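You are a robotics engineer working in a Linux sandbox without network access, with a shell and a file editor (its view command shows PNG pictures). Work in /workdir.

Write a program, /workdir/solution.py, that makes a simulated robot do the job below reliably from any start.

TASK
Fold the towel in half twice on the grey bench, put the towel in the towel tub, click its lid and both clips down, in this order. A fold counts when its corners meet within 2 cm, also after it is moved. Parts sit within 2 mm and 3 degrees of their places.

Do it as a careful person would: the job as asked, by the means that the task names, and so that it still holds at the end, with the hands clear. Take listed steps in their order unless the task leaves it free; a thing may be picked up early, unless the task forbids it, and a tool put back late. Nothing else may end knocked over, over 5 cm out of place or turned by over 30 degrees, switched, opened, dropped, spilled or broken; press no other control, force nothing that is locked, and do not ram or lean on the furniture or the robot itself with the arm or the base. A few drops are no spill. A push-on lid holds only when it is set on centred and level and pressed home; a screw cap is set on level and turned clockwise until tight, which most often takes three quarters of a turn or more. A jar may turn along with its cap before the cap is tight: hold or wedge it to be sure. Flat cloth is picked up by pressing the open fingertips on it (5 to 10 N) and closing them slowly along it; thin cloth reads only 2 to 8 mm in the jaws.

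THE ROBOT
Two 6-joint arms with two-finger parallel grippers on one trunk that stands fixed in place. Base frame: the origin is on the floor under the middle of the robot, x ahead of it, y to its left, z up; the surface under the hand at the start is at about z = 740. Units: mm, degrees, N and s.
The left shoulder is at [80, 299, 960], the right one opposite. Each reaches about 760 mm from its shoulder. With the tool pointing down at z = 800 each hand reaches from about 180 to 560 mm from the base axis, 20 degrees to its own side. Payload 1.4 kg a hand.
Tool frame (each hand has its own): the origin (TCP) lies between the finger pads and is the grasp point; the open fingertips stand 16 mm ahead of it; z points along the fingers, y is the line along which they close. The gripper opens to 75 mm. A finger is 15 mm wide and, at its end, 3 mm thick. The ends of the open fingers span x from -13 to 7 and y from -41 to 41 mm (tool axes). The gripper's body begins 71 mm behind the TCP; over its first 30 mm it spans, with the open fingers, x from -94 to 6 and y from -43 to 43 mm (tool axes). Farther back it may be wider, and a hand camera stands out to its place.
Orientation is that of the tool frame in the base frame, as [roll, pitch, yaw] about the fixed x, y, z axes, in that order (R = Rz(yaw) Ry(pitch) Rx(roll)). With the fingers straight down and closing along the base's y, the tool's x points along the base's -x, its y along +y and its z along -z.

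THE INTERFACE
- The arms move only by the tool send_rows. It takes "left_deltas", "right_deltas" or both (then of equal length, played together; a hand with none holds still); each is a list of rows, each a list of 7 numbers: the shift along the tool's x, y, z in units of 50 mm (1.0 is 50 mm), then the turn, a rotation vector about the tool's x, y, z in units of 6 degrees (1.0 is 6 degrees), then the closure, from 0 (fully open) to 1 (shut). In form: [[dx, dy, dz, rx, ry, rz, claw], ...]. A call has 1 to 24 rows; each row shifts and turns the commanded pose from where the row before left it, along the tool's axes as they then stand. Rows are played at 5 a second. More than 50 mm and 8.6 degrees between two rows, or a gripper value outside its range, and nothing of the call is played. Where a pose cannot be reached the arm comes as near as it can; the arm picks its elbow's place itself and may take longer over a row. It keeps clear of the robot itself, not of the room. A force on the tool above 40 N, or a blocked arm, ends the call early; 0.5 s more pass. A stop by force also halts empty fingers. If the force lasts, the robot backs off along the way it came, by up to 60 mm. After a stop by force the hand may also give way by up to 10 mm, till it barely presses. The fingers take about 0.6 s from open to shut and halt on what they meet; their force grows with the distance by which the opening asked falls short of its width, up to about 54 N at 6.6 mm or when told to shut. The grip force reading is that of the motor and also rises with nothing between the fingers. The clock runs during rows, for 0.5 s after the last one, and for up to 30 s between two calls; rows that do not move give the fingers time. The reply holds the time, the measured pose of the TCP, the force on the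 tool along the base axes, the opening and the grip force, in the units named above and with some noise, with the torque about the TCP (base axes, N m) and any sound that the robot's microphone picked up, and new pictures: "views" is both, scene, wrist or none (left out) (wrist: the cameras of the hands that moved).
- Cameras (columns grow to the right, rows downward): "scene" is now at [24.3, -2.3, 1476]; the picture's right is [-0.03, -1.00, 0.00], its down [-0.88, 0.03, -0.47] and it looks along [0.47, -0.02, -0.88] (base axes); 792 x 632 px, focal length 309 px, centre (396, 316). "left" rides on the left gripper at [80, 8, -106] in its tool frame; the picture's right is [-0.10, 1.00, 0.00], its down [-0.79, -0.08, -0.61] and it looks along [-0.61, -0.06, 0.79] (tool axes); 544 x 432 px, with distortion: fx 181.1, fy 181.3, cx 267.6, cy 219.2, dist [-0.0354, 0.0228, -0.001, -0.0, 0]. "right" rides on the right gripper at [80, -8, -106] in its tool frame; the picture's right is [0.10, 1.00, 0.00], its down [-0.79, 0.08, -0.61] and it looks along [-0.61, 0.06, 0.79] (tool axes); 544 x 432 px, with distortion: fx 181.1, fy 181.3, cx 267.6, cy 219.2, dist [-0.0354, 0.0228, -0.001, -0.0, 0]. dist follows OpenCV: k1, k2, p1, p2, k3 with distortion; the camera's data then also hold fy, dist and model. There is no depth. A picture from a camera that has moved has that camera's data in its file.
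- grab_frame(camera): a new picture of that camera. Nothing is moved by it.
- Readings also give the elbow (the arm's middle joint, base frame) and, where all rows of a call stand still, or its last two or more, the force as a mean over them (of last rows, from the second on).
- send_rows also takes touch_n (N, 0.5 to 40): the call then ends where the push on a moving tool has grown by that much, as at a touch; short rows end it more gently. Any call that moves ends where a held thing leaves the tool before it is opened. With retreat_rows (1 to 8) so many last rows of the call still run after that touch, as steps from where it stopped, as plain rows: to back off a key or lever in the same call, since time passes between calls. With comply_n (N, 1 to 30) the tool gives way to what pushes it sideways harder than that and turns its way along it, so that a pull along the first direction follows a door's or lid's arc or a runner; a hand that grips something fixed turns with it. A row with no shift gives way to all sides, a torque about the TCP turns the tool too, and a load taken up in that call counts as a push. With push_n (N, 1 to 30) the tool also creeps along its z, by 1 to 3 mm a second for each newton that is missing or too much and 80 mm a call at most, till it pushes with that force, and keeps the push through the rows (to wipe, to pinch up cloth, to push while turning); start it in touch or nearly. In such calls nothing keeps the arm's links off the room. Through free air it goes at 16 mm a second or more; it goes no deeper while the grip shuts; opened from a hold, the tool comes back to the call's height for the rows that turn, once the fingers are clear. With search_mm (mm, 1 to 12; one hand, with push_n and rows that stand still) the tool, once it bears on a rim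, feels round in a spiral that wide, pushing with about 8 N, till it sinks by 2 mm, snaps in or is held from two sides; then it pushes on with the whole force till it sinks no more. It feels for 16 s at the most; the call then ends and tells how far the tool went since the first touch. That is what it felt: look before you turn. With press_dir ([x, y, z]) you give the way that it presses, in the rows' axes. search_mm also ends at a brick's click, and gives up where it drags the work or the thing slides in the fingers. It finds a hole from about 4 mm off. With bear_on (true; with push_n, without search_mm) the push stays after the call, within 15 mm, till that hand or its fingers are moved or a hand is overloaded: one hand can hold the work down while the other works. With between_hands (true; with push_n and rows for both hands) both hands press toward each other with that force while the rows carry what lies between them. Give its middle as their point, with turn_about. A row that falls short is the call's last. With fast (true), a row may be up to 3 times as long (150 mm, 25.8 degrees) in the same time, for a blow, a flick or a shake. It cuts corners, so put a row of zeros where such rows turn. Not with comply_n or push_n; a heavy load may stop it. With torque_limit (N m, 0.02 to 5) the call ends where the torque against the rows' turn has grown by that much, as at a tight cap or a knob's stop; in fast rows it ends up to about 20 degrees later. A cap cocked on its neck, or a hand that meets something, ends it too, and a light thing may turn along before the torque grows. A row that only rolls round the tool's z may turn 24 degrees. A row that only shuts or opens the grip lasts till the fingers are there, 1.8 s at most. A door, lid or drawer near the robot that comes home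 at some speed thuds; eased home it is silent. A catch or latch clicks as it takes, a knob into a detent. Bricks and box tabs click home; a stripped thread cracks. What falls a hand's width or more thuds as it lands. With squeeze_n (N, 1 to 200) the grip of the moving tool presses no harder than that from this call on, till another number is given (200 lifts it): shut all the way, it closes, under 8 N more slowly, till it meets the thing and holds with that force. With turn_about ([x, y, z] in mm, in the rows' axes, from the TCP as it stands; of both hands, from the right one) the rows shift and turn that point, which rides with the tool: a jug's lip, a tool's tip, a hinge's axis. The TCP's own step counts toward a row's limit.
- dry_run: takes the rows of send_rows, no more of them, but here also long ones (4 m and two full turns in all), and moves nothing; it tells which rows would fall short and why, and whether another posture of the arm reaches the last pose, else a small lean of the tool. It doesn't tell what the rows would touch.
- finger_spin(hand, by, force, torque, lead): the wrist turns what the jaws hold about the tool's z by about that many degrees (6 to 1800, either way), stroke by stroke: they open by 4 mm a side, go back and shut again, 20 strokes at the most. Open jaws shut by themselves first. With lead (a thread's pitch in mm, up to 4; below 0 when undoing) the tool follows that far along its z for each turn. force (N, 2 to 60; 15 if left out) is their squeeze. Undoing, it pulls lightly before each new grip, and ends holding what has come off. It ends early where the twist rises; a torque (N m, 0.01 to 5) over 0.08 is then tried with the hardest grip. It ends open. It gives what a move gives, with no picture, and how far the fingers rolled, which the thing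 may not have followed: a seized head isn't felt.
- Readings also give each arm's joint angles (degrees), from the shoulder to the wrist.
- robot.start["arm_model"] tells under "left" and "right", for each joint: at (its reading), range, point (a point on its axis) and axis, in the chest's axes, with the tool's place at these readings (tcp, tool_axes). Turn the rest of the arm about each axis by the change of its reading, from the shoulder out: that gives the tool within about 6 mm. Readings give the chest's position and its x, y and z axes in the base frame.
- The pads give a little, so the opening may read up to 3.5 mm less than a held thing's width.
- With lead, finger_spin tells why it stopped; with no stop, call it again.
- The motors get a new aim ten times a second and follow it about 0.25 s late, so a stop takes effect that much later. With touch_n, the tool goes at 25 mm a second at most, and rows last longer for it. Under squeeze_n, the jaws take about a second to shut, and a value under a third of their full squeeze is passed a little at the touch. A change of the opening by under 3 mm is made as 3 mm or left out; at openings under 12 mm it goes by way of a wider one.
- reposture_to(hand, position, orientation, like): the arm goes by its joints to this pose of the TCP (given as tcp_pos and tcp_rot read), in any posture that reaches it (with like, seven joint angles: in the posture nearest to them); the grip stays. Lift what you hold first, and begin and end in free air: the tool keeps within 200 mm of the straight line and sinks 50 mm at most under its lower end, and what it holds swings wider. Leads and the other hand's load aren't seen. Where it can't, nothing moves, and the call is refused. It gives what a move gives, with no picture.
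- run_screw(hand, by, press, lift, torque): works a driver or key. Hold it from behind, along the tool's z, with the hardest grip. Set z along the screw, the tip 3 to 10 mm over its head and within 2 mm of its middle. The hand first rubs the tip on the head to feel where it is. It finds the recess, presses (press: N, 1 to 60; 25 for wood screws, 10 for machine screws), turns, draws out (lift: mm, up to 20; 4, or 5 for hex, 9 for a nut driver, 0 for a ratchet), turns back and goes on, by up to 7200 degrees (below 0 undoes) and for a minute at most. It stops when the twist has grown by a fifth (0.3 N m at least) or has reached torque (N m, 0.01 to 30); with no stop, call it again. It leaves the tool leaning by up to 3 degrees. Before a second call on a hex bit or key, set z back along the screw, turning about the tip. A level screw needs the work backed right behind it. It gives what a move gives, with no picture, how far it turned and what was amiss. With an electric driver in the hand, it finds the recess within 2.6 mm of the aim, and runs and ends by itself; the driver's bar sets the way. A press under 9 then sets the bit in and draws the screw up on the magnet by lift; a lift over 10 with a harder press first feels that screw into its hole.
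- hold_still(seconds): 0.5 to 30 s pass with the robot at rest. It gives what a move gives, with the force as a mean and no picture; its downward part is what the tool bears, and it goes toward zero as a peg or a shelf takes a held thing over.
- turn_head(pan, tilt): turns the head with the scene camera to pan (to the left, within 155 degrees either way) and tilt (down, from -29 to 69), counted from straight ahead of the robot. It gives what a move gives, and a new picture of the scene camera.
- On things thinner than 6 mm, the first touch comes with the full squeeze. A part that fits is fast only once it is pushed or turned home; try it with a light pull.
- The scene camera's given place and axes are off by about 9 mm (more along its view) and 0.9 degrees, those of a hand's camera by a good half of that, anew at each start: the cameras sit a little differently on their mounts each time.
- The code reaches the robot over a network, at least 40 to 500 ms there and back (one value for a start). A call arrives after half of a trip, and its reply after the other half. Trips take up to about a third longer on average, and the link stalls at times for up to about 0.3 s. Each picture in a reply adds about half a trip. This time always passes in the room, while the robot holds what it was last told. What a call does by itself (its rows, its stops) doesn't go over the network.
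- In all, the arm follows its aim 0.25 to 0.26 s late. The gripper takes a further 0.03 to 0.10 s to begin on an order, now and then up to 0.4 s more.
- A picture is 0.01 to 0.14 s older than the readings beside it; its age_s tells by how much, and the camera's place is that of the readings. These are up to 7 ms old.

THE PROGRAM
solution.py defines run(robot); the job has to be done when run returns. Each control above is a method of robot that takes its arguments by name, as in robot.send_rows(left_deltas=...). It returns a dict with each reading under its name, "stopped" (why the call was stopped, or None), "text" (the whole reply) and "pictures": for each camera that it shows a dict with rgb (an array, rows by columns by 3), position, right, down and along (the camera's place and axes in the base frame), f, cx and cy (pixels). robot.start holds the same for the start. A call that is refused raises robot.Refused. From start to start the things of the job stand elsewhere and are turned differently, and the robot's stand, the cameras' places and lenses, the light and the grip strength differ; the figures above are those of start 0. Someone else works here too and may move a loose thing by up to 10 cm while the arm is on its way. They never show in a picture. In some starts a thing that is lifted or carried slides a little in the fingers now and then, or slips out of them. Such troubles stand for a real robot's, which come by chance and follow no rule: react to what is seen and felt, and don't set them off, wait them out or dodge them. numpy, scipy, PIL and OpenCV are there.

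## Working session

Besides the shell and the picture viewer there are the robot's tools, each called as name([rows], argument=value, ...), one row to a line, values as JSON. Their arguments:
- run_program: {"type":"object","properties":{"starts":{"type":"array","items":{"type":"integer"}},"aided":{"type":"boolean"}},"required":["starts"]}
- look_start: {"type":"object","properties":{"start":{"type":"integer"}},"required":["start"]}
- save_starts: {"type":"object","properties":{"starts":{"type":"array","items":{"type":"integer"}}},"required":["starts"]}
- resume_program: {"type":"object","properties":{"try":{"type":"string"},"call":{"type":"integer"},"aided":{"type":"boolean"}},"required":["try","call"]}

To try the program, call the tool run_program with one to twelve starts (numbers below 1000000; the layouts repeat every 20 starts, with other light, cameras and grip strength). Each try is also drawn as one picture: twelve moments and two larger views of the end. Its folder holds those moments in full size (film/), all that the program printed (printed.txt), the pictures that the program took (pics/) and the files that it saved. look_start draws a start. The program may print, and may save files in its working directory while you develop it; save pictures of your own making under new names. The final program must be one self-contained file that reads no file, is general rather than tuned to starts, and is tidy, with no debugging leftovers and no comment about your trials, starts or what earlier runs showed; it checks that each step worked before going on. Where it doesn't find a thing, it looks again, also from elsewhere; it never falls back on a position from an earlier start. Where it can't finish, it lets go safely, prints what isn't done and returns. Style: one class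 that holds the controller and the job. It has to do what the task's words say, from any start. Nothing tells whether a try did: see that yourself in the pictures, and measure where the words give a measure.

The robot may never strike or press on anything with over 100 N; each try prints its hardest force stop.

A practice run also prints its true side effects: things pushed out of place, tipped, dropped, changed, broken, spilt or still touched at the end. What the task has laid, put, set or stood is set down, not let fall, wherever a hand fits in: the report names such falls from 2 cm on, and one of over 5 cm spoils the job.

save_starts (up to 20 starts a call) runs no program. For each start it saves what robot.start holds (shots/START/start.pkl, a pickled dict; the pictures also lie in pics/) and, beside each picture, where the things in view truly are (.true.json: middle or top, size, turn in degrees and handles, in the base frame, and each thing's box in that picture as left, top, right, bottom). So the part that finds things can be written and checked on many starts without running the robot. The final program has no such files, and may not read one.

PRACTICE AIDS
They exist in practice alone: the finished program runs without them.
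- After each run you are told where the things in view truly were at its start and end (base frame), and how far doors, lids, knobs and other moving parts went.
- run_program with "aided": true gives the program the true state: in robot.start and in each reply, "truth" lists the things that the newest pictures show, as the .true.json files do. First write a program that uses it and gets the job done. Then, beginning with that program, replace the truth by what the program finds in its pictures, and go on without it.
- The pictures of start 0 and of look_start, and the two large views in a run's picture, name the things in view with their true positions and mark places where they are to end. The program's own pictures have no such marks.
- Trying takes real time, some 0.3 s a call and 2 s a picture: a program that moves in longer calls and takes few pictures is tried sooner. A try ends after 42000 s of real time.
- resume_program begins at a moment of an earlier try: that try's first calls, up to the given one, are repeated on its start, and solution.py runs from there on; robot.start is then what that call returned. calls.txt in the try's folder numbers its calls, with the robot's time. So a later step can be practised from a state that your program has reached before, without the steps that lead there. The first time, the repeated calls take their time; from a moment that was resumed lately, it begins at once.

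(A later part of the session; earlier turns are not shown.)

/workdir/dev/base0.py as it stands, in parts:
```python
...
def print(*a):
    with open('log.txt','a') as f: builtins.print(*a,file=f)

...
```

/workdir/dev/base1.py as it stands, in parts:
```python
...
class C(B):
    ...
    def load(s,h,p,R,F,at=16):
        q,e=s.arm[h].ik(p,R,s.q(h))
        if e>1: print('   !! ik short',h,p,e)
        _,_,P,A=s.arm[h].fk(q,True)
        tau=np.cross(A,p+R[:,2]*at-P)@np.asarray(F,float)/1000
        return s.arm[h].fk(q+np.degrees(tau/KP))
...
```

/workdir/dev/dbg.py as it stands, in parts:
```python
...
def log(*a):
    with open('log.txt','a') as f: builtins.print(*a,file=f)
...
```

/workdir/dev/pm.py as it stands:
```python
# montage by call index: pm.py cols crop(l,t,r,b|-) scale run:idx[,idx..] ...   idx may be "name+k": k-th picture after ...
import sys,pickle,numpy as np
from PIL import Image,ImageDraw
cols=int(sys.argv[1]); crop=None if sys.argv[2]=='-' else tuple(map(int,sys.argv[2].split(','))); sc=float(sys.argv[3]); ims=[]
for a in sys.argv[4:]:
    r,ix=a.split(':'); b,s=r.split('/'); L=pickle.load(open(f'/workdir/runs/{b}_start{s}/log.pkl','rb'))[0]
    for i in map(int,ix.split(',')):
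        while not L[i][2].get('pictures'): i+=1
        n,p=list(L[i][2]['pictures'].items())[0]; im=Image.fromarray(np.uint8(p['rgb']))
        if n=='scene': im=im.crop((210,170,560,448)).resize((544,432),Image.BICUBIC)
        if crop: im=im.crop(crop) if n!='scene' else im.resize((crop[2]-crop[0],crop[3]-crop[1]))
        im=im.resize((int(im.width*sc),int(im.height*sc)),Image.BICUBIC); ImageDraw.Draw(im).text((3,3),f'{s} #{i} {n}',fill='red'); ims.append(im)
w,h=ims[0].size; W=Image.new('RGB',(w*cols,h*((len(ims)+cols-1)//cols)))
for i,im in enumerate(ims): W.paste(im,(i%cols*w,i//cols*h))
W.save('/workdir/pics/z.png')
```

run_program(starts=[282,283,284,287,289,290,293,294,295,297,298,299], aided=true)

```text
start 282: the program ran to its end; ended at 303 s after 136 calls; force stops 0; side effects: none; picture: runs/074_start282/film.png
truly, at the start (base frame, mm): towel middle [339.0, -205.0, 742.0], its own corners [[197.0, -382.0, 743.0], [477.0, -381.0, 741.0], [488.0, -30.0, 741.0], [193.0, -29.0, 741.0]], 95% lying open; grey bench top [419.0, 250.0, 740.0], turned -90.0 degrees; towel tub top [569.0, 120.0, 744.0], turned 92.0 degrees; towel tub middle [569.0, 120.0, 769.0], turned 92.0 degrees; blue tub lid middle [284.0, 181.0, 758.0], turned -87.0 degrees; right tub clip middle [290.0, 49.0, 754.0], turned to 99.9 degrees (shut 0.0, open 100.0); left tub clip middle [278.0, 313.0, 754.0], turned to 99.9 degrees (shut 0.0, open 100.0); crumpled t-shirt middle [322.0, 445.0, 770.0], its own corners (two of the hem, then the upper outer ends) [[245.0, 465.0, 742.0], [311.0, 416.0, 744.0], [310.0, 359.0, 741.0], [267.0, 534.0, 741.0]], the middle of its top edge [421.0, 420.0, 749.0], 18% lying open
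truly, at the end (base frame, mm): grey bench top [419.0, 250.0, 740.0], turned -90.0 degrees; towel tub middle [557.0, 118.0, 769.0], turned 92.0 degrees; blue tub lid middle [557.0, 118.0, 808.0], turned -88.0 degrees; crumpled t-shirt middle [322.0, 445.0, 770.0], its own corners (two of the hem, then the upper outer ends) [[245.0, 465.0, 742.0], [311.0, 416.0, 744.0], [310.0, 359.0, 741.0], [267.0, 534.0, 741.0]], the middle of its top edge [421.0, 420.0, 749.0], 18% lying open; folded orange t-shirt middle [322.0, 735.0, 771.0], turned -89.0 degrees; folded orange t-shirt middle [331.0, 728.0, 750.0], turned -91.0 degrees
truly, parts that move: right tub clip turns from 0 (shut) to 100 (open) degrees: 99.9 at the start, -0 to 99.9 on the way, -0 at the end; left tub clip turns from 0 (shut) to 100 (open) degrees: 99.9 at the start, -0 to 99.9 on the way, -0 at the end
The towel lies folded in the tub, and the lid and both clips are down.

start 283: the program ran to its end; ended at 261 s after 123 calls; force stops 0; side effects: none; picture: runs/074_start283/film.png
truly, at the start (base frame, mm): towel middle [463.0, -212.0, 742.0], its own corners [[319.0, -388.0, 743.0], [600.0, -389.0, 741.0], [613.0, -38.0, 741.0], [318.0, -35.0, 741.0]], 95% lying open; grey bench top [519.0, 250.0, 740.0], turned -90.0 degrees; towel tub top [652.0, 154.0, 744.0], turned 69.0 degrees; towel tub middle [652.0, 154.0, 769.0], turned 69.0 degrees; blue tub lid middle [389.0, 155.0, 758.0], turned -90.0 degrees; crumpled t-shirt middle [422.0, 445.0, 770.0], its own corners (two of the hem, then the upper outer ends) [[345.0, 465.0, 742.0], [411.0, 416.0, 744.0], [410.0, 359.0, 741.0], [367.0, 534.0, 741.0]], the middle of its top edge [521.0, 420.0, 749.0], 18%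 lying open; left tub clip middle [389.0, 288.0, 754.0], turned to 99.9 degrees (shut 0.0, open 100.0); right tub clip middle [389.0, 22.0, 754.0], turned to 99.9 degrees (shut 0.0, open 100.0); folded orange t-shirt middle [422.0, 735.0, 771.0], turned -89.0 degrees; folded orange t-shirt middle [431.0, 728.0, 750.0], turned -91.0 degrees
truly, at the end (base frame, mm): grey bench top [519.0, 250.0, 740.0], turned -90.0 degrees; towel tub middle [648.0, 134.0, 769.0], turned 69.0 degrees; blue tub lid middle [648.0, 134.0, 808.0], turned -111.0 degrees; crumpled t-shirt middle [422.0, 445.0, 770.0], its own corners (two of the hem, then the upper outer ends) [[345.0, 465.0, 742.0], [411.0, 416.0, 744.0], [410.0, 359.0, 741.0], [367.0, 534.0, 741.0]], the middle of its top edge [521.0, 420.0, 749.0], 18% lying open; folded orange t-shirt middle [422.0, 735.0, 771.0], turned -89.0 degrees; folded orange t-shirt middle [431.0, 728.0, 750.0], turned -91.0 degrees
truly, parts that move: left tub clip turns from 0 (shut) to 100 (open) degrees: 99.9 at the start, -0 to 99.9 on the way, -0 at the end; right tub clip turns from 0 (shut) to 100 (open) degrees: 99.9 at the start, -0 to 99.9 on the way, -0 at the end; mailer front wall turns from 90 (shut) to 0 (open) degrees: 0 at the start, 0 to 0 on the way, 0 at the end
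The towel lies folded in the tub, and the lid and both clips are down.

start 284: the program ran to its end; ended at 786 s after 362 calls; force stops 0; side effects: none; picture: runs/074_start284/film.png
truly, at the start (base frame, mm): towel middle [389.0, -155.0, 742.0], its own corners [[247.0, -332.0, 743.0], [527.0, -331.0, 741.0], [538.0, 20.0, 741.0], [243.0, 21.0, 741.0]], 95% lying open; grey bench top [469.0, 300.0, 740.0], turned -90.0 degrees; towel tub top [599.0, 161.0, 744.0], turned 96.0 degrees; towel tub middle [599.0, 161.0, 769.0], turned 96.0 degrees; blue tub lid middle [336.0, 170.0, 758.0], turned -86.0 degrees; crumpled t-shirt middle [372.0, 495.0, 770.0], its own corners (two of the hem, then the upper outer ends) [[295.0, 515.0, 742.0], [361.0, 466.0, 744.0], [360.0, 409.0, 741.0], [317.0, 584.0, 741.0]], the middle of its top edge [471.0, 470.0, 749.0], 18% lying open; right tub clip middle [345.0, 38.0, 754.0], turned to 99.9 degrees (shut 0.0, open 100.0); left tub clip middle [328.0, 303.0, 754.0], turned to 99.9 degrees (shut 0.0, open 100.0); folded orange t-shirt middle [372.0, 785.0, 771.0], turned -89.0 degrees; folded orange t-shirt middle [381.0, 778.0, 750.0], turned -91.0 degrees
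truly, at the end (base frame, mm): grey bench top [469.0, 300.0, 740.0], turned -90.0 degrees; towel tub middle [582.0, 157.0, 769.0], turned 97.0 degrees; blue tub lid middle [582.0, 157.0, 808.0], turned -83.0 degrees; crumpled t-shirt middle [372.0, 495.0, 770.0], its own corners (two of the hem, then the upper outer ends) [[295.0, 515.0, 742.0], [361.0, 466.0, 744.0], [360.0, 409.0, 741.0], [317.0, 584.0, 741.0]], the middle of its top edge [471.0, 470.0, 749.0], 18% lying open; folded orange t-shirt middle [372.0, 785.0, 771.0], turned -89.0 degrees; folded orange t-shirt middle [381.0, 778.0, 750.0], turned -91.0 degrees
truly, parts that move: right tub clip turns from 0 (shut) to 100 (open) degrees: 99.9 at the start, -0 to 99.9 on the way, -0 at the end; left tub clip turns from 0 (shut) to 100 (open) degrees: 99.9 at the start, 0 to 99.9 on the way, -0 at the end
The towel lies folded in the tub, and the lid and both clips are down.

start 287: the program ran to its end; ended at 288 s after 133 calls; force stops 0; side effects: none; picture: runs/074_start287/film.png
truly, at the start (base frame, mm): towel middle [389.0, -155.0, 742.0], its own corners [[247.0, -332.0, 743.0], [527.0, -331.0, 741.0], [538.0, 20.0, 741.0], [243.0, 21.0, 741.0]], 95% lying open; grey bench top [469.0, 300.0, 740.0], turned -90.0 degrees; towel tub top [595.0, 138.0, 744.0], turned -3.0 degrees; towel tub middle [595.0, 138.0, 769.0], turned -3.0 degrees; blue tub lid middle [339.0, 156.0, 758.0], turned -94.0 degrees; right tub clip middle [331.0, 24.0, 754.0], turned to 99.9 degrees (shut 0.0, open 100.0); left tub clip middle [347.0, 289.0, 754.0], turned to 99.9 degrees (shut 0.0, open 100.0); crumpled t-shirt middle [372.0, 495.0, 770.0], its own corners (two of the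 hem, then the upper outer ends) [[295.0, 515.0, 742.0], [361.0, 466.0, 744.0], [360.0, 409.0, 741.0], [317.0, 584.0, 741.0]], the middle of its top edge [471.0, 470.0, 749.0], 18% lying open
truly, at the end (base frame, mm): grey bench top [469.0, 300.0, 740.0], turned -90.0 degrees; towel tub middle [577.0, 142.0, 769.0], turned -4.0 degrees; blue tub lid middle [577.0, 142.0, 808.0], turned -4.0 degrees; crumpled t-shirt middle [372.0, 495.0, 770.0], its own corners (two of the hem, then the upper outer ends) [[295.0, 515.0, 742.0], [361.0, 466.0, 744.0], [360.0, 409.0, 741.0], [317.0, 584.0, 741.0]], the middle of its top edge [471.0, 470.0, 749.0], 18% lying open; folded orange t-shirt middle [372.0, 785.0, 771.0], turned -89.0 degrees; folded orange t-shirt middle [381.0, 778.0, 750.0], turned -91.0 degrees
truly, parts that move: right tub clip turns from 0 (shut) to 100 (open) degrees: 99.9 at the start, -0 to 99.9 on the way, -0 at the end; left tub clip turns from 0 (shut) to 100 (open) degrees: 99.9 at the start, -0 to 99.9 on the way, -0 at the end
The towel lies folded in the tub, and the lid and both clips are down.

start 289: the program ran to its end; ended at 408 s after 168 calls; force stops 0; side effects: none; picture: runs/074_start289/film.png
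truly, at the start (base frame, mm): towel middle [477.0, -39.0, 742.0], its own corners [[327.0, -210.0, 743.0], [607.0, -221.0, 741.0], [634.0, 129.0, 741.0], [339.0, 143.0, 741.0]], 94% lying open; grey bench top [519.0, 400.0, 740.0], turned -90.0 degrees; towel tub top [657.0, 331.0, 744.0], turned -100.0 degrees; towel tub middle [657.0, 331.0, 769.0], turned -100.0 degrees; blue tub lid middle [384.0, 353.0, 758.0], turned -88.0 degrees; right tub clip middle [388.0, 221.0, 754.0], turned to 99.9 degrees (shut 0.0, open 100.0); left tub clip middle [380.0, 486.0, 754.0], turned to 99.9 degrees (shut 0.0, open 100.0); crumpled t-shirt middle [422.0, 595.0, 770.0], its own corners (two of the hem, then the upper outer ends) [[345.0, 615.0, 742.0], [411.0, 566.0, 744.0], [410.0, 509.0, 741.0], [367.0, 684.0, 741.0]], the middle of its top edge [521.0, 570.0, 749.0], 18% lying open
truly, at the end (base frame, mm): grey bench top [519.0, 400.0, 740.0], turned -90.0 degrees; towel tub middle [663.0, 310.0, 769.0], turned -102.0 degrees; blue tub lid middle [663.0, 310.0, 808.0], turned -102.0 degrees; crumpled t-shirt middle [422.0, 595.0, 770.0], its own corners (two of the hem, then the upper outer ends) [[345.0, 615.0, 742.0], [411.0, 566.0, 744.0], [410.0, 509.0, 741.0], [367.0, 684.0, 741.0]], the middle of its top edge [521.0, 570.0, 749.0], 18% lying open; folded orange t-shirt middle [422.0, 885.0, 771.0], turned -89.0 degrees; folded orange t-shirt middle [431.0, 878.0, 750.0], turned -91.0 degrees
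truly, parts that move: right tub clip turns from 0 (shut) to 100 (open) degrees: 99.9 at the start, -0 to 99.9 on the way, -0 at the end; left tub clip turns from 0 (shut) to 100 (open) degrees: 99.9 at the start, -0 to 99.9 on the way, -0 at the end; mailer right front ear turns from 90 (shut) to 0 (open) degrees: -0 at the start, -0 to -0 on the way, -0 at the end; mailer front wall turns from 90 (shut) to 0 (open) degrees: 0 at the start, 0 to 0 on the way, 0 at the end
The towel lies folded in the tub, and the lid and both clips are down.

start 290: the program ran to its end; ended at 334 s after 139 calls; force stops 0; side effects: none; picture: runs/074_start290/film.png
truly, at the start (base frame, mm): towel middle [401.0, -167.0, 742.0], its own corners [[258.0, -343.0, 743.0], [539.0, -343.0, 741.0], [550.0, 8.0, 741.0], [255.0, 10.0, 741.0]], 93% lying open; grey bench top [469.0, 300.0, 740.0], turned -90.0 degrees; towel tub top [584.0, 193.0, 744.0], turned 93.0 degrees; towel tub middle [584.0, 193.0, 769.0], turned 93.0 degrees; blue tub lid middle [340.0, 162.0, 758.0], turned -87.0 degrees; right tub clip middle [347.0, 30.0, 754.0], turned to 99.9 degrees (shut 0.0, open 100.0); crumpled t-shirt middle [372.0, 495.0, 770.0], its own corners (two of the hem, then the upper outer ends) [[295.0, 515.0, 742.0], [361.0, 466.0, 744.0], [360.0, 409.0, 741.0], [317.0, 584.0, 741.0]], the middle of its top edge [471.0, 470.0, 749.0], 18% lying open; left tub clip middle [334.0, 294.0, 754.0], turned to 99.9 degrees (shut 0.0, open 100.0); folded orange t-shirt middle [372.0, 785.0, 771.0], turned -89.0 degrees; folded orange t-shirt middle [381.0, 778.0, 750.0], turned -91.0 degrees
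truly, at the end (base frame, mm): grey bench top [469.0, 300.0, 740.0], turned -90.0 degrees; towel tub middle [574.0, 189.0, 769.0], turned 93.0 degrees; blue tub lid middle [574.0, 189.0, 808.0], turned -87.0 degrees; crumpled t-shirt middle [372.0, 495.0, 770.0], its own corners (two of the hem, then the upper outer ends) [[295.0, 515.0, 742.0], [361.0, 466.0, 744.0], [360.0, 409.0, 741.0], [317.0, 584.0, 741.0]], the middle of its top edge [471.0, 470.0, 749.0], 18% lying open; folded orange t-shirt middle [372.0, 785.0, 771.0], turned -89.0 degrees; folded orange t-shirt middle [381.0, 778.0, 750.0], turned -91.0 degrees
truly, parts that move: right tub clip turns from 0 (shut) to 100 (open) degrees: 99.9 at the start, -0 to 99.9 on the way, -0 at the end; left tub clip turns from 0 (shut) to 100 (open) degrees: 99.9 at the start, -0 to 99.9 on the way, -0 at the end
The towel lies folded in the tub, and the lid and both clips are down.

start 293: the program ran to its end; ended at 290 s after 130 calls; force stops 0; side effects: none; picture: runs/074_start293/film.png
truly, at the start (base frame, mm): towel middle [405.0, -31.0, 742.0], its own corners [[252.0, -199.0, 743.0], [532.0, -215.0, 741.0], [564.0, 135.0, 741.0], [270.0, 153.0, 741.0]], 94% lying open; grey bench top [519.0, 400.0, 740.0], turned -90.0 degrees; towel tub top [643.0, 328.0, 744.0], turned -7.0 degrees; towel tub middle [643.0, 328.0, 769.0], turned -7.0 degrees; blue tub lid middle [387.0, 296.0, 758.0], turned -92.0 degrees; right tub clip middle [382.0, 163.0, 754.0], turned to 99.9 degrees (shut 0.0, open 100.0); left tub clip middle [392.0, 428.0, 754.0], turned to 99.9 degrees (shut 0.0, open 100.0); crumpled t-shirt middle [422.0, 595.0, 770.0], its own corners (two of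 the hem, then the upper outer ends) [[345.0, 615.0, 742.0], [411.0, 566.0, 744.0], [410.0, 509.0, 741.0], [367.0, 684.0, 741.0]], the middle of its top edge [521.0, 570.0, 749.0], 18% lying open
truly, at the end (base frame, mm): grey bench top [519.0, 400.0, 740.0], turned -90.0 degrees; towel tub middle [632.0, 327.0, 769.0], turned -6.0 degrees; blue tub lid middle [632.0, 327.0, 808.0], turned -6.0 degrees; crumpled t-shirt middle [422.0, 595.0, 770.0], its own corners (two of the hem, then the upper outer ends) [[345.0, 615.0, 742.0], [411.0, 566.0, 744.0], [410.0, 509.0, 741.0], [367.0, 684.0, 741.0]], the middle of its top edge [521.0, 570.0, 749.0], 18% lying open; left tub clip middle [512.0, 340.0, 785.0], turned to -0.0 degrees (shut 0.0, open 100.0); folded orange t-shirt middle [422.0, 885.0, 771.0], turned -89.0 degrees; folded orange t-shirt middle [431.0, 878.0, 750.0], turned -91.0 degrees
truly, parts that move: right tub clip turns from 0 (shut) to 100 (open) degrees: 99.9 at the start, -0 to 99.9 on the way, -0 at the end; left tub clip turns from 0 (shut) to 100 (open) degrees: 99.9 at the start, -0 to 99.9 on the way, -0 at the end; mailer right front ear turns from 90 (shut) to 0 (open) degrees: -0 at the start, -0 to -0 on the way, -0 at the end; mailer front wall turns from 90 (shut) to 0 (open) degrees: 0 at the start, 0 to 0 on the way, 0 at the end
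The towel lies folded in the tub, and the lid and both clips are down.

start 294: the program ran to its end; ended at 262 s after 125 calls; force stops 0; side effects: none; picture: runs/074_start294/film.png
truly, at the start (base frame, mm): towel middle [414.0, -149.0, 742.0], its own corners [[266.0, -321.0, 743.0], [546.0, -330.0, 741.0], [569.0, 21.0, 741.0], [274.0, 32.0, 741.0]], 94% lying open; grey bench top [519.0, 300.0, 740.0], turned -90.0 degrees; towel tub top [643.0, 203.0, 744.0], turned -171.0 degrees; towel tub middle [643.0, 203.0, 769.0], turned -171.0 degrees; blue tub lid middle [380.0, 209.0, 758.0], turned -91.0 degrees; right tub clip middle [378.0, 76.0, 754.0], turned to 99.9 degrees (shut 0.0, open 100.0); left tub clip middle [383.0, 341.0, 754.0], turned to 99.9 degrees (shut 0.0, open 100.0); crumpled t-shirt middle [422.0, 495.0, 770.0], its own corners (two of the hem, then the upper outer ends) [[345.0, 515.0, 742.0], [411.0, 466.0, 744.0], [410.0, 409.0, 741.0], [367.0, 584.0, 741.0]], the middle of its top edge [521.0, 470.0, 749.0], 18% lying open
truly, at the end (base frame, mm): grey bench top [519.0, 300.0, 740.0], turned -90.0 degrees; towel tub middle [632.0, 196.0, 769.0], turned -171.0 degrees; blue tub lid middle [632.0, 196.0, 808.0], turned 9.0 degrees; crumpled t-shirt middle [422.0, 495.0, 770.0], its own corners (two of the hem, then the upper outer ends) [[345.0, 515.0, 742.0], [411.0, 466.0, 744.0], [410.0, 409.0, 741.0], [367.0, 584.0, 741.0]], the middle of its top edge [521.0, 470.0, 749.0], 18% lying open; folded orange t-shirt middle [422.0, 785.0, 771.0], turned -89.0 degrees; folded orange t-shirt middle [431.0, 778.0, 750.0], turned -91.0 degrees
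truly, parts that move: right tub clip turns from 0 (shut) to 100 (open) degrees: 99.9 at the start, -0 to 99.9 on the way, -0 at the end; left tub clip turns from 0 (shut) to 100 (open) degrees: 99.9 at the start, -0 to 99.9 on the way, -0 at the end; mailer front wall turns from 90 (shut) to 0 (open) degrees: 0 at the start, 0 to 0 on the way, 0 at the end
The towel lies folded in the tub, and the lid and both clips are down.

start 295: the program ran to its end; ended at 291 s after 135 calls; force stops 0; side effects: none; picture: runs/074_start295/film.png
truly, at the start (base frame, mm): towel middle [518.0, -155.0, 742.0], its own corners [[375.0, -332.0, 743.0], [656.0, -332.0, 741.0], [667.0, 20.0, 741.0], [372.0, 21.0, 741.0]], 94% lying open; grey bench top [569.0, 300.0, 740.0], turned -90.0 degrees; towel tub top [696.0, 251.0, 744.0], turned 6.0 degrees; towel tub middle [696.0, 251.0, 769.0], turned 6.0 degrees; blue tub lid middle [429.0, 185.0, 758.0], turned -84.0 degrees; crumpled t-shirt middle [472.0, 495.0, 770.0], its own corners (two of the hem, then the upper outer ends) [[395.0, 515.0, 742.0], [461.0, 466.0, 744.0], [460.0, 409.0, 741.0], [417.0, 584.0, 741.0]], the middle of its top edge [571.0, 470.0, 749.0], 18% lying open; left tub clip middle [416.0, 316.0, 754.0], turned to 99.9 degrees (shut 0.0, open 100.0); right tub clip middle [442.0, 53.0, 754.0], turned to 99.9 degrees (shut 0.0, open 100.0); folded orange t-shirt middle [472.0, 785.0, 771.0], turned -89.0 degrees; folded orange t-shirt middle [481.0, 778.0, 750.0], turned -91.0 degrees
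truly, at the end (base frame, mm): grey bench top [569.0, 300.0, 740.0], turned -90.0 degrees; towel tub middle [686.0, 246.0, 769.0], turned 5.0 degrees; blue tub lid middle [686.0, 246.0, 808.0], turned 6.0 degrees; crumpled t-shirt middle [472.0, 495.0, 770.0], its own corners (two of the hem, then the upper outer ends) [[395.0, 515.0, 742.0], [461.0, 466.0, 744.0], [460.0, 409.0, 741.0], [417.0, 584.0, 741.0]], the middle of its top edge [571.0, 470.0, 749.0], 18% lying open; folded orange t-shirt middle [472.0, 785.0, 771.0], turned -89.0 degrees; folded orange t-shirt middle [481.0, 778.0, 750.0], turned -91.0 degrees
truly, parts that move: left tub clip turns from 0 (shut) to 100 (open) degrees: 99.9 at the start, -0 to 99.9 on the way, -0 at the end; right tub clip turns from 0 (shut) to 100 (open) degrees: 99.9 at the start, -0 to 99.9 on the way, -0 at the end; mailer right front ear turns from 90 (shut) to 0 (open) degrees: -0 at the start, -0 to -0 on the way, -0 at the end; mailer front wall turns from 90 (shut) to 0 (open) degrees: 0 at the start, 0 to 0 on the way, 0 at the end
The towel lies folded in the tub, and the lid and both clips are down.

start 297: the program ran to its end; ended at 319 s after 126 calls; force stops 0; side effects: none; picture: runs/074_start297/film.png
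truly, at the start (base frame, mm): towel middle [428.0, -167.0, 742.0], its own corners [[268.0, -328.0, 743.0], [547.0, -357.0, 741.0], [594.0, -9.0, 741.0], [301.0, 23.0, 741.0]], 94% lying open; grey bench top [469.0, 250.0, 740.0], turned -90.0 degrees; towel tub top [607.0, 186.0, 744.0], turned -84.0 degrees; towel tub middle [607.0, 186.0, 769.0], turned -84.0 degrees; blue tub lid middle [346.0, 156.0, 758.0], turned -89.0 degrees; crumpled t-shirt middle [372.0, 445.0, 770.0], its own corners (two of the hem, then the upper outer ends) [[295.0, 465.0, 742.0], [361.0, 416.0, 744.0], [360.0, 359.0, 741.0], [317.0, 534.0, 741.0]], the middle of its top edge [471.0, 420.0, 749.0], 18% lying open; right tub clip middle [349.0, 23.0, 754.0], turned to 99.9 degrees (shut 0.0, open 100.0); left tub clip middle [343.0, 288.0, 754.0], turned to 99.9 degrees (shut 0.0, open 100.0); folded orange t-shirt middle [372.0, 735.0, 771.0], turned -89.0 degrees; folded orange t-shirt middle [381.0, 728.0, 750.0], turned -91.0 degrees
truly, at the end (base frame, mm): grey bench top [469.0, 250.0, 740.0], turned -90.0 degrees; towel tub middle [594.0, 186.0, 769.0], turned -83.0 degrees; blue tub lid middle [594.0, 186.0, 808.0], turned -83.0 degrees; crumpled t-shirt middle [372.0, 445.0, 770.0], its own corners (two of the hem, then the upper outer ends) [[295.0, 465.0, 742.0], [361.0, 416.0, 744.0], [360.0, 359.0, 741.0], [317.0, 534.0, 741.0]], the middle of its top edge [471.0, 420.0, 749.0], 18% lying open; folded orange t-shirt middle [372.0, 735.0, 771.0], turned -89.0 degrees; folded orange t-shirt middle [381.0, 728.0, 750.0], turned -91.0 degrees
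truly, parts that move: right tub clip turns from 0 (shut) to 100 (open) degrees: 99.9 at the start, -0 to 99.9 on the way, -0 at the end; left tub clip turns from 0 (shut) to 100 (open) degrees: 99.9 at the start, 0 to 99.9 on the way, -0 at the end
The towel lies folded in the tub, and the lid and both clips are down.

start 298: the program ran to its end; ended at 312 s after 140 calls; force stops 0; side effects: none; picture: runs/074_start298/film.png
truly, at the start (base frame, mm): towel middle [460.0, -4.0, 742.0], its own corners [[305.0, -170.0, 743.0], [585.0, -190.0, 741.0], [621.0, 160.0, 741.0], [327.0, 182.0, 741.0]], 94% lying open; grey bench top [519.0, 450.0, 740.0], turned -90.0 degrees; towel tub top [646.0, 409.0, 744.0], turned -101.0 degrees; towel tub middle [646.0, 409.0, 769.0], turned -101.0 degrees; blue tub lid middle [390.0, 349.0, 758.0], turned -89.0 degrees; right tub clip middle [392.0, 216.0, 754.0], turned to 99.9 degrees (shut 0.0, open 100.0); left tub clip middle [388.0, 482.0, 754.0], turned to 99.9 degrees (shut 0.0, open 100.0); crumpled t-shirt middle [422.0, 645.0, 770.0], its own corners (two of the hem, then the upper outer ends) [[345.0, 665.0, 742.0], [411.0, 616.0, 744.0], [410.0, 559.0, 741.0], [367.0, 734.0, 741.0]], the middle of its top edge [521.0, 620.0, 749.0], 18% lying open
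truly, at the end (base frame, mm): grey bench top [519.0, 450.0, 740.0], turned -90.0 degrees; towel tub middle [645.0, 410.0, 769.0], turned -101.0 degrees; blue tub lid middle [645.0, 410.0, 808.0], turned -101.0 degrees; crumpled t-shirt middle [422.0, 645.0, 770.0], its own corners (two of the hem, then the upper outer ends) [[345.0, 665.0, 742.0], [411.0, 616.0, 744.0], [410.0, 559.0, 741.0], [367.0, 734.0, 741.0]], the middle of its top edge [521.0, 620.0, 749.0], 18% lying open
truly, parts that move: right tub clip turns from 0 (shut) to 100 (open) degrees: 99.9 at the start, -0 to 99.9 on the way, -0 at the end; left tub clip turns from 0 (shut) to 100 (open) degrees: 99.9 at the start, -0 to 99.9 on the way, -0 at the end; mailer front wall turns from 90 (shut) to 0 (open) degrees: 0 at the start, 0 to 0 on the way, 0 at the end
The towel lies folded in the tub, and the lid and both clips are down.

start 299: the program ran to its end; ended at 255 s after 121 calls; force stops 0; side effects: none; picture: runs/074_start299/film.png
truly, at the start (base frame, mm): towel middle [370.0, -190.0, 742.0], its own corners [[233.0, -372.0, 743.0], [513.0, -362.0, 741.0], [513.0, -11.0, 741.0], [218.0, -19.0, 741.0]], 94% lying open; grey bench top [469.0, 250.0, 740.0], turned -90.0 degrees; towel tub top [620.0, 154.0, 744.0], turned -92.0 degrees; towel tub middle [620.0, 154.0, 769.0], turned -92.0 degrees; blue tub lid middle [355.0, 149.0, 758.0], turned -92.0 degrees; crumpled t-shirt middle [372.0, 445.0, 770.0], its own corners (two of the hem, then the upper outer ends) [[295.0, 465.0, 742.0], [361.0, 416.0, 744.0], [360.0, 359.0, 741.0], [317.0, 534.0, 741.0]], the middle of its top edge [471.0, 420.0, 749.0], 18% lying open; right tub clip middle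 [351.0, 17.0, 754.0], turned to 99.9 degrees (shut 0.0, open 100.0); left tub clip middle [359.0, 282.0, 754.0], turned to 99.9 degrees (shut 0.0, open 100.0); folded orange t-shirt middle [372.0, 735.0, 771.0], turned -89.0 degrees; folded orange t-shirt middle [381.0, 728.0, 750.0], turned -91.0 degrees
truly, at the end (base frame, mm): grey bench top [469.0, 250.0, 740.0], turned -90.0 degrees; towel tub middle [607.0, 147.0, 769.0], turned -91.0 degrees; blue tub lid middle [607.0, 147.0, 808.0], turned -91.0 degrees; crumpled t-shirt middle [372.0, 445.0, 770.0], its own corners (two of the hem, then the upper outer ends) [[295.0, 465.0, 742.0], [361.0, 416.0, 744.0], [360.0, 359.0, 741.0], [317.0, 534.0, 741.0]], the middle of its top edge [471.0, 420.0, 749.0], 18% lying open; folded orange t-shirt middle [372.0, 735.0, 771.0], turned -89.0 degrees; folded orange t-shirt middle [381.0, 728.0, 750.0], turned -91.0 degrees
truly, parts that move: right tub clip turns from 0 (shut) to 100 (open) degrees: 99.9 at the start, -0 to 99.9 on the way, -0 at the end; left tub clip turns from 0 (shut) to 100 (open) degrees: 99.9 at the start, -0 to 99.9 on the way, -0 at the end
The towel lies folded in the tub, and the lid and both clips are down.
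```

```bash
cd /workdir/dev; python3 n2.py 074 | cut -c1-170; for s in 282 284 289 290; do echo == $s; grep -E "see_pinch \(\w+ \(.*\) [0-9]\.[0-9]\)|drag_towel.* d |>>" ../runs/074_start$s/log.txt | cut -c1-150 | head -50; done
```

```text
start lie | F1 | folded spread (side out) | turned | in tub | end | grips z/opening | slides
 282 x |  9  9 |  8 (  2  -2) | 10 (  2  -1) |  8 (  2   3) |  9 top 19 | 9/3.1 5/14.8 10/4.8 | 0 3 pinches 1
 283 x |  9  8 |  9 ( -0  -2) | 12 ( -2   0) | 10 (  1   6) | 10 top 19 | 9/2.9 10/4.9 | 0 1 pinches 1
 284 x |  5  5 | 10 (  4   0) | 11 (  4   2) | 12 (  4   6) | 12 top 18 | 6/3.0 1/15.8 4/7.0 | 1 3 pinches 8
 287 a |  4 10 | 11 (  1  -0) | 14 (  1   1) | 12 ( -1   9) | 11 top 20 | 8/2.9 8/4.8 | 1 2 pinches 1
 289 x |  4  4 | 12 ( -2  -3) | 14 ( -3  -2) |  9 ( -2   4) |  9 top 28 | 2/2.8 5/5.0 | 0 1 pinches 4
 290 x |  6  7 |  9 (  2  -5) | 13 (  2  -4) | 11 (  3   3) | 10 top 19 | 6/2.9 7/4.7 | 0 1 pinches 2
 293 a |  7  6 | 10 ( -0  -7) | 13 ( -0  -6) |  9 ( -4   1) |  9 top 18 | 2/2.9 5/4.7 | 0 2 pinches 1
 294 a |  8  6 |  9 ( -2  -2) | 13 ( -2   0) | 11 ( -4   5) | 11 top 19 | 6/3.1 8/4.8 | 0 1 pinches 1
 295 a |  7  7 | 11 ( -2  -8) | 14 ( -2  -6) |  5 ( -2   2) |  6 top 19 | 2/2.8 6/4.7 | 0 1 pinches 1
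 297 x |  7  6 |  6 ( -2   2) |  8 ( -3   2) | 11 ( -2   8) | 12 top 20 | 6/3.1 7/5.3 | 0 1 pinches 1
 298 x |  8  7 | 11 ( -0  -8) | 15 ( -1  -7) |  8 (  0   1) |  7 top 18 | 3/2.8 6/4.8 | 0 1 pinches 2
 299 x |  6 10 |  8 ( -2   0) | 10 ( -3   2) | 12 ( -3   9) | 12 top 20 | 4/3.1 7/4.8 | 0 1 pinches 1
== 282
#7 t20 r19 drag_towel  r(489 -267 28.3) e3 o74.8 | d 296 295 352 358 x463 c0(224 -392 743) c3(209 -40 741) top 744
    see_pinch (left (261 -0.91 9.6) 2.0)
    see_pinch (right (259 0.11 8.3) 2.0)
   >> 99 ['heard: snap']
   >> 115 ['heard: click']
   >> 125 ['heard: click']
== 284
#7 t20 r19 drag_towel  r(545 -229 26.1) e5 o75.0 | d 295 296 353 358 x464 c0(271 -340 743) c3(258 13.0 741) top 745
    see_pinch (left (250 17.1 10.9) 1.6)
    see_pinch (right (259 -1.2 3.5) 1.8)
#23 t57 r91 drag_towel  r(567 -89 24.4) e7 o73.2 | d 291 291 351 356 x459 c0(313 -334 744) c3(299 17.0 741) top 749
   >> 29 ["left hand out of reach: row 13 (row 13: the arm would meet the robot's body; short by 7.0 mm and 0.0 degrees)"]
#30 t73 r105 drag_towel  l(318 -91 24.8) e8 o74.8 | d 293 293 353 355 x461 c0(295 -334 744) c3(277 19.0 741) top 748
   >> 43 ['stopped in row 11 (right hand): the held thing left the tool']
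    see_pinch (left (260 -3.9 22.5) 1.8)
    see_pinch (right (260 0.02 7.8) 1.8)
#52 t114 r189 drag_towel  r(579 -66 22.9) e10 o73.6 | d 292 288 352 354 x457 c0(321 -323 744) c3(309 29.0 741) top 751
#58 t129 r202 drag_towel  l(321 -83 23.6) e8 o74.4 | d 292 293 355 349 x458 c0(297 -324 744) c3(284 31 741) top 748
   >> 70 ['stopped in row 9 (left hand): the held thing left the tool']
    see_pinch (left (260 -5.3 -3.3) 1.8)
    see_pinch (right (259 0.94 7.7) 1.8)
#79 t170 r295 drag_towel  r(594 -62 23.7) e8 o74.0 | d 290 280 354 356 x456 c0(347 -314 744) c3(341 40 741) top 759
#85 t186 r308 drag_towel  l(345 -82 24.1) e8 o74.6 | d 292 289 356 348 x457 c0(315 -314 744) c3(311 42 741) top 753
    see_pinch (left (242 -9.3 -8.1) 1.6)
    see_pinch (right (258 -1.6 11.5) 1.8)
#105 t224 r398 drag_towel  l(311 -85 25.0) e7 o74.8 | d 291 291 357 343 x458 c0(276 -313 744) c3(273 44 741) top 752
#111 t239 r412 drag_towel  r(571 -58 22.4) e9 o72.8 | d 291 281 352 354 x457 c0(292 -301 744) c3(310 51 741) top 757
   >> 117 ["left hand out of reach: row 13 (row 13: the arm would meet the robot's body; short by 6.0 mm and 0.0 degrees)"]
#118 t256 r427 drag_towel  l(310 -70 21.8) e10 o75.0 | d 293 283 349 344 x452 c0(263 -300 744) c3(288 49 741) top 751
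   >> 129 ['stopped in row 9 (left hand): the held thing left the tool']
    see_pinch (left (259 -6.4 8.4) 1.8)
    see_pinch (right (259 0.12 9.0) 1.8)
#138 t294 r511 drag_towel  r(572 -62 25.5) e6 o74.0 | d 291 277 350 354 x455 c0(294 -299 744) c3(312 51 741) top 755
   >> 144 ["left hand out of reach: row 14 (row 14: the arm would meet the robot's body; short by 9.0 mm and 0.0 degrees)"]
   >> 145 ["left hand out of reach: row 1 (row 1: the arm would meet the robot's body; short by 6.0 mm and 4.0 degrees)"]
   >> 146 ["left hand out of reach: row 1 (row 1: the arm would meet the robot's body; short by 6.0 mm and 4.0 degrees)"]
   >> 147 ["left hand out of reach: row 1 (row 1: the arm would meet the robot's body; short by 8.0 mm and 2.0 degrees)"]
#148 t313 r531 drag_towel  l(291 -61 9.8) e30 o74.6 | d 290 269 343 346 x451 c0(246 -290 744) c3(293 50 741) top 752
#155 t330 r547 drag_towel  r(567 -73 24.7) e7 o74.8 | d 291 281 346 354 x452 c0(283 -294 744) c3(312 51 741) top 754
    see_pinch (right (262 -1.0 2.1) 1.8)
   >> 171 ["left hand out of reach: row 15 (row 15: the arm would meet the robot's body; short by 9.0 mm and 0.0 degrees)"]
   >> 172 ["left hand out of reach: row 1 (row 1: the arm would meet the robot's body; short by 6.0 mm and 4.0 degrees)"]
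   >> 173 ["left hand out of reach: row 1 (row 1: the arm would meet the robot's body; short by 6.0 mm and 4.0 degrees)"]
   >> 174 ["left hand out of reach: row 1 (row 1: the arm would meet the robot's body; short by 7.0 mm and 2.0 degrees)"]
#175 t367 r621 drag_towel  l(280 -57 12.5) e26 o74.8 | d 292 276 346 343 x451 c0(247 -296 744) c3(276 49 743) top 754
#182 t384 r638 drag_towel  r(557 -62 25.4) e6 o74.8 | d 292 286 343 353 x454 c0(273 -293 744) c3(297 50 744) top 753
#188 t400 r653 drag_towel  l(294 -52 25.7) e6 o74.8 | d 294 275 345 342 x452 c0(252 -295 744) c3(284 49 742) top 754
    see_pinch (left (251 17.5 -21.0) 1.6)
    see_pinch (right (259 -0.90 4.4) 1.8)
#206 t435 r736 drag_towel  r(566 -62 26.7) e5 o73.6 | d 292 278 346 347 x451 c0(292 -296 744) c3(302 50 741) top 756
   >> 212 ["left hand out of reach: row 13 (row 13: the arm would meet the robot's body; short by 7.0 mm and 0.0 degrees)"]
   >> 213 ["left hand out of reach: row 1 (row 1: the arm would meet the robot's body; short by 12.0 mm and 2.0 degrees)"]
   >> 214 ["left hand out of reach: row 1 (row 1: the arm would meet the robot's body; short by 3.0 mm and 4.0 degrees)"]
   >> 215 ["left hand out of reach: row 1 (row 1: the arm would meet the robot's body; short by 3.0 mm and 4.0 degrees)"]
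   >> 216 ["left hand out of reach: row 1 (row 1: the arm would meet the robot's body; short by 13.0 mm and 2.0 degrees)"]
   >> 217 ["left hand out of reach: row 1 (row 1: the arm would meet the robot's body; short by 19.0 mm and 2.0 degrees)"]
#218 t455 r763 drag_towel  l(289 -68 12.0) e25 o75.0 | d 293 264 345 343 x451 c0(259 -293 744) c3(300 50 741) top 755
== 289
#7 t23 r22 drag_towel  r(294 -48 29.2) e2 o75.0 | d 296 294 357 351 x464 c0(252 -213 743) c3(271 144 741) top 748
    see_pinch (right (262 0.84 8.8) 1.9)
#37 t97 r222 drag_towel  l(557 39 25.5) e6 o75.0 | d 294 289 354 356 x460 c0(287 -209 744) c3(298 145 741) top 751
    see_pinch (left (263 1.2 31) 2.2)
    see_pinch (right (261 0.04 4.4) 1.9)
    see_pinch (left (260 3.0 6.7) 1.9)
   >> 106 ['right hand out of reach: row 1 (row 1: joint 4 at its end (1 is at the shoulder); short by 4.0 mm and 3.0 degrees)']
   >> 107 ['right hand out of reach: row 1 (row 1: joint 4 at its end (1 is at the shoulder); short by 4.0 mm and 3.0 degrees)']
   >> 108 ['right hand out of reach: row 1 (row 1: joint 4 at its end (1 is at the shoulder); short by 5.0 mm and 3.0 degrees)']
   >> 109 ['right hand out of reach: row 1 (row 1: joint 4 at its end (1 is at the shoulder); short by 4.0 mm and 3.0 degrees)']
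   >> 110 ['right hand out of reach: row 1 (row 1: joint 4 at its end (1 is at the shoulder); short by 5.0 mm and 3.0 degrees)']
   >> 111 ['right hand out of reach: row 2 (row 2: joint 4 at its end (1 is at the shoulder); short by 8.0 mm and 3.0 degrees)']
   >> 112 ['right hand out of reach: row 1 (row 1: joint 4 at its end (1 is at the shoulder); short by 7.0 mm and 3.0 degrees)']
   >> 131 ['heard: snap']
   >> 146 ['heard: click']
   >> 156 ['heard: click']
== 290
#7 t22 r20 drag_towel  r(548 -243 26.3) e5 o74.9 | d 295 296 354 357 x464 c0(284 -357 743) c3(266 -3.0 741) top 748
    see_pinch (left (264 -0.63 28.0) 1.8)
    see_pinch (right (259 -1.8 5.9) 1.8)
    see_pinch (left (262 -1.8 8.9) 1.8)
   >> 97 ['heard: snap']
   >> 112 ['heard: click']
   >> 122 ['heard: click']
```

```bash
cd /workdir/runs; grep -v -E "refine|box" 074_start284/log.txt | sed -n 1,135p | cut -c1-175 | grep -v -E "^#[0-9]+ t[0-9]+ r[0-9]+ (hover|release)"
```

```text
#1 t4 r3 park  l(261 559 241) e2 o75.0 r(259 -559 242) e2 o75.0 | d 280 295 353 351 x456 c0(247 -332 743) c3(243 21.0 741) top 764 tub(599 161 769 96 0) lid(336 170 750 -86 0)
    see_side (left 291)
    see_side (right 279)
    find_bench_end ((396 -354 740) -0.75)
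#6 t16 r13 drag_towel  l(370 117 110) e2 o39.0 r(514 -228 72) e2 o75.0 | 
#7 t20 r19 drag_towel  r(545 -229 26.1) e5 o75.0 | d 295 296 353 358 x464 c0(271 -340 743) c3(258 13.0 741) top 745
#8 t22 r20 drag_towel  r(399 -295 70) e2 o75.0 | 
    see_side (left 290)
    see_side (right 294)
#12 t30 r27 press  l(417 -21.8 0.92) e2 o38.8 r(426 -298 2.7) e3 o39.0 | d 295 296 353 358 x464 c0(271 -340 743) c3(258 13.0 741) top 746
    see_side (left 292)
    see_pinch (left (298 0.97 4.1) 39)
    see_side (right 295)
    see_pinch (right (293 -0.42 3.0) 39)
#15 t34 r43 pinch  l(416 -21.8 0.95) e3 o1.6 r(427 -299 2.4) e2 o1.8 | d 259 246 355 358 x440 c0(291 -334 744) c3(299 21.0 741) top 764
    see_side (left 241)
    see_pinch (left (250 17.1 10.9) 1.6)
    see_side (right 260)
    see_pinch (right (259 -1.2 3.5) 1.8)
    see_side (left 275)
#22 t52 r84 drag_towel  l(388 120 110) e2 o38.6 r(531 -89 72) e2 o73.2 | 
#23 t57 r91 drag_towel  r(567 -89 24.4) e7 o73.2 | d 291 291 351 356 x459 c0(313 -334 744) c3(299 17.0 741) top 749
#24 t59 r92 drag_towel  r(426 -301 70) e1 o73.2 | 
    see_side (left 285)
    see_side (right 294)
#28 t68 r98 drag_towel  l(343 -95 69) e2 o74.8 r(397 -438 108) e4 o39.2 | 
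   >> 29 ["left hand out of reach: row 13 (row 13: the arm would meet the robot's body; short by 7.0 mm and 0.0 degrees)"]
#30 t73 r105 drag_towel  l(318 -91 24.8) e8 o74.8 | d 293 293 353 355 x461 c0(295 -334 744) c3(277 19.0 741) top 748
#31 t75 r106 drag_towel  l(460 -18.8 73) e4 o74.8 | 
    see_side (left 290)
    see_side (right 293)
#35 t82 r114 press  l(441 -15.0 1.7) e5 o38.8 r(449 -289 3.0) e2 o39.2 | 
    see_side (left 288)
    see_pinch (left (292 -3.0 -3.7) 39)
    see_side (right 293)
    see_pinch (right (293 2.3 5.3) 39)
#38 t86 r126 press  l(439 -15.6 1.6) e5 o38.8 r(447 -291 2.9) e2 o39.2 | d 292 293 353 355 x461 c0(295 -334 744) c3(277 19.0 741) top 748
    see_side (left 288)
    see_pinch (left (291 -1.4 -3.5) 39)
    see_side (right 294)
    see_pinch (right (293 0.70 5.1) 39)
#41 t90 r136 press  l(437 -14.6 1.4) e6 o38.8 | d 292 294 353 355 x461 c0(295 -334 744) c3(276 19.0 741) top 748
    see_side (left 287)
    see_pinch (left (291 0.05 -3.9) 39)
   >> 43 ['stopped in row 11 (right hand): the held thing left the tool']
#44 t96 r152 pinch  l(435 -16.0 1.3) e3 o1.8 r(448 -291 2.7) e2 o1.8 | d 257 258 358 356 x442 c0(316 -335 744) c3(286 22.0 741) top 769
    see_side (left 257)
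    see_pinch (left (260 -3.9 22.5) 1.8)
    see_side (right 258)
    see_pinch (right (260 0.02 7.8) 1.8)
    see_side (left 280)
#51 t109 r182 drag_towel  l(406 137 106) e5 o38.8 r(549 -67 71) e2 o73.6 | 
#52 t114 r189 drag_towel  r(579 -66 22.9) e10 o73.6 | d 292 288 352 354 x457 c0(321 -323 744) c3(309 29.0 741) top 751
#53 t116 r190 drag_towel  r(445 -291 66) e6 o73.6 | 
    see_side (left 284)
    see_side (right 294)
#57 t125 r195 drag_towel  l(351 -85 65) e7 o74.4 r(417 -429 105) e8 o38.6 | 
#58 t129 r202 drag_towel  l(321 -83 23.6) e8 o74.4 | d 292 293 355 349 x458 c0(297 -324 744) c3(284 31 741) top 748
#59 t131 r203 drag_towel  l(466 -11.0 69) e3 o74.4 | 
    see_side (left 290)
    see_side (right 293)
#63 t138 r211 press  l(442 0.63 1.3) e1 o38.4 r(448 -282 2.9) e3 o38.4 | 
    see_side (left 283)
    see_pinch (left (291 1.9 -7.6) 38)
    see_side (right 293)
    see_pinch (right (294 -0.31 4.7) 38)
#66 t142 r222 press  l(446 0.72 1.5) e1 o38.6 | 
    see_side (left 284)
    see_pinch (left (291 -2.1 -8.3) 39)
#68 t146 r232 press  l(443 1.9 1.1) e2 o38.4 | d 292 292 355 350 x458 c0(297 -324 744) c3(284 31 741) top 747
    see_side (left 286)
    see_pinch (left (291 -0.28 -9.6) 38)
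   >> 70 ['stopped in row 9 (left hand): the held thing left the tool']
#71 t152 r252 pinch  l(445 1.2 1.3) e2 o1.8 r(449 -281 3.0) e3 o1.8 | d 256 258 358 356 x442 c0(314 -324 744) c3(296 34 741) top 760
    see_side (left 250)
    see_pinch (left (260 -5.3 -3.3) 1.8)
    see_side (right 257)
    see_pinch (right (259 0.94 7.7) 1.8)
    see_side (left 263)
#78 t166 r287 drag_towel  l(412 141 106) e5 o38.8 r(545 -63 71) e3 o74.0 | 
#79 t170 r295 drag_towel  r(594 -62 23.7) e8 o74.0 | d 290 280 354 356 x456 c0(347 -314 744) c3(341 40 741) top 759
#80 t173 r296 drag_towel  r(448 -281 67) e4 o74.0 | 
    see_side (left 276)
    see_side (right 292)
#84 t182 r302 drag_towel  l(382 -84 66) e6 o74.6 r(420 -421 103) e8 o39.0 | 
#85 t186 r308 drag_towel  l(345 -82 24.1) e8 o74.6 | d 292 289 356 348 x457 c0(315 -314 744) c3(311 42 741) top 753
#86 t188 r309 drag_towel  l(493 -11.0 69) e3 o74.6 | 
    see_side (left 288)
    see_side (right 293)
#90 t195 r318 press  l(470 -9.1 1.7) e3 o38.4 r(467 -274 2.8) e3 o38.8 | d 292 288 356 348 x456 c0(315 -314 744) c3(312 42 741) top 753
    see_side (left 261)
    see_pinch (left (288 -1.7 -26.7) 38)
    see_side (right 293)
    see_pinch (right (293 -0.32 5.4) 39)
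#93 t199 r330 press  l(465 -9.5 1.8) e4 o38.4 | d 292 288 356 348 x456 c0(315 -314 744) c3(312 42 741) top 754
    see_side (left 272)
    see_pinch (left (286 1.6 -31) 38)
#95 t203 r340 press  l(468 -9.8 1.8) e2 o38.4 | 
    see_side (left 263)
    see_pinch (left (287 0.10 -28.1) 38)
#97 t207 r357 pinch  l(470 -11.1 1.8) e1 o1.6 r(469 -274 2.7) e1 o1.8 | d 256 233 358 349 x438 c0(338 -315 743) c3(328 43 741) top 770
    see_side (left 229)
    see_pinch (left (242 -9.3 -8.1) 1.6)
    see_side (right 255)
    see_pinch (right (258 -1.6 11.5) 1.8)
    see_side (left 241)
#104 t219 r390 drag_towel  l(363 -85 66) e6 o74.8 r(439 -413 105) e7 o54.8 | 
#105 t224 r398 drag_towel  l(311 -85 25.0) e7 o74.8 | d 291 291 357 343 x458 c0(276 -313 744) c3(273 44 741) top 752
#106 t226 r399 drag_towel  l(457 -8.4 69) e4 o74.8 | 
    see_side (left 285)
    see_side (right 292)
#110 t235 r405 drag_towel  l(410 129 105) e6 o38.4 r(545 -57 71) e3 o72.8 | 
#111 t239 r412 drag_towel  r(571 -58 22.4) e9 o72.8 | d 291 281 352 354 x457 c0(292 -301 744) c3(310 51 741) top 757
#112 t242 r413 drag_towel  r(430 -272 68) e4 o72.8 | 
```

```bash
cd /workdir/runs; grep -A22 -E "^#10[0-3] " 074_start289/log.txt | cut -c1-190 | head -40
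```

```text
#101 t265 r628 park  l(259 559 244) e4 o29.4 | 
    refine (scene (tub) 0.77)(396 -49 92)
#104 t267 r637 lay_packet  r(411 -103 245) e1 o4.7 | d 17 9 7 25 x19 c0(453 -103 997) c3(459 -106 995) top 998
    refine (scene (tub) 0.75)(396 -49 92)
   >> 106 ['right hand out of reach: row 1 (row 1: joint 4 at its end (1 is at the shoulder); short by 4.0 mm and 3.0 degrees)']
   >> 107 ['right hand out of reach: row 1 (row 1: joint 4 at its end (1 is at the shoulder); short by 4.0 mm and 3.0 degrees)']
   >> 108 ['right hand out of reach: row 1 (row 1: joint 4 at its end (1 is at the shoulder); short by 5.0 mm and 3.0 degrees)']
   >> 109 ['right hand out of reach: row 1 (row 1: joint 4 at its end (1 is at the shoulder); short by 4.0 mm and 3.0 degrees)']
   >> 110 ['right hand out of reach: row 1 (row 1: joint 4 at its end (1 is at the shoulder); short by 5.0 mm and 3.0 degrees)']
   >> 111 ['right hand out of reach: row 2 (row 2: joint 4 at its end (1 is at the shoulder); short by 8.0 mm and 3.0 degrees)']
   >> 112 ['right hand out of reach: row 1 (row 1: joint 4 at its end (1 is at the shoulder); short by 7.0 mm and 3.0 degrees)']
#114 t281 r678 lay_packet  r(405 0.15 16.1) e6 o5.0 | d 16 4 6 16 x14 c0(450 4.0 761) c3(455 2.0 758) top 768
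#116 t285 r687 lay_packet  r(405 13.6 95) e7 o30.1 | d 9 4 8 7 x8 c0(449 14.0 748) c3(456 9.0 749) top 768
#117 t290 r689 park  r(258 -561 244) e4 o30.1 | 
    refine (scene (tub) 0.97)(395 -49 92)
#119 t296 r693 take_handle  l(379 366 135) e4 o44.6 | 
    refine (left (lid) 0.60)(376 366 -0.01 0.00 0.01 93)
#121 t301 r699 take_handle  l(375 366 23.3) e3 o15.5 | lid(386 354 750 -88 0) clips 100 100
    refine (left (lid) 0.55)(375 368 -0.70 0.51 -0.01 93)
#124 t309 r714 set_lid  l(393 -48 94) e4 o15.5 | lid-tub(-1.5 8.0 18.5 0.00 1) clips 100 100
    refine (left (lid) 0.47)(392 -46 70 0.22 0.27 92)
    refine (scene (lid) 0.41)(393 -43 68 0.40 0.70 92)
#127 t311 r718 set_lid  l(395 -53 90) e6 o15.5 | lid-tub(1.0 3.0 14.5 0.00 1) clips 100 100
```

```bash
cd /workdir/dev; python3 - <<'E'
import pickle
L=pickle.load(open('/workdir/runs/074_start284/log.pkl','rb'))[0]
print([i for i,(n,k,r) in enumerate(L) if n=='grab_frame' and k['camera']=='left'])
E
python3 pm.py 4 60,20,500,300 0.95 074/284:16,20,26,33,45,49,61,72,76,88,98,127
```

```text
[4, 10, 13, 16, 20, 26, 33, 36, 39, 42, 45, 49, 55, 61, 64, 67, 69, 72, 76, 82, 88, 91, 94, 96, 98, 102, 108, 114, 121, 124, 127, 131, 135, 141, 152, 158, 161, 164, 168, 179, 185, 191, 194, 199, 203, 209, 222, 228, 231, 234, 277, 297, 311, 313, 315, 318, 325, 328, 330, 332, 349, 355, 357, 359]
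```

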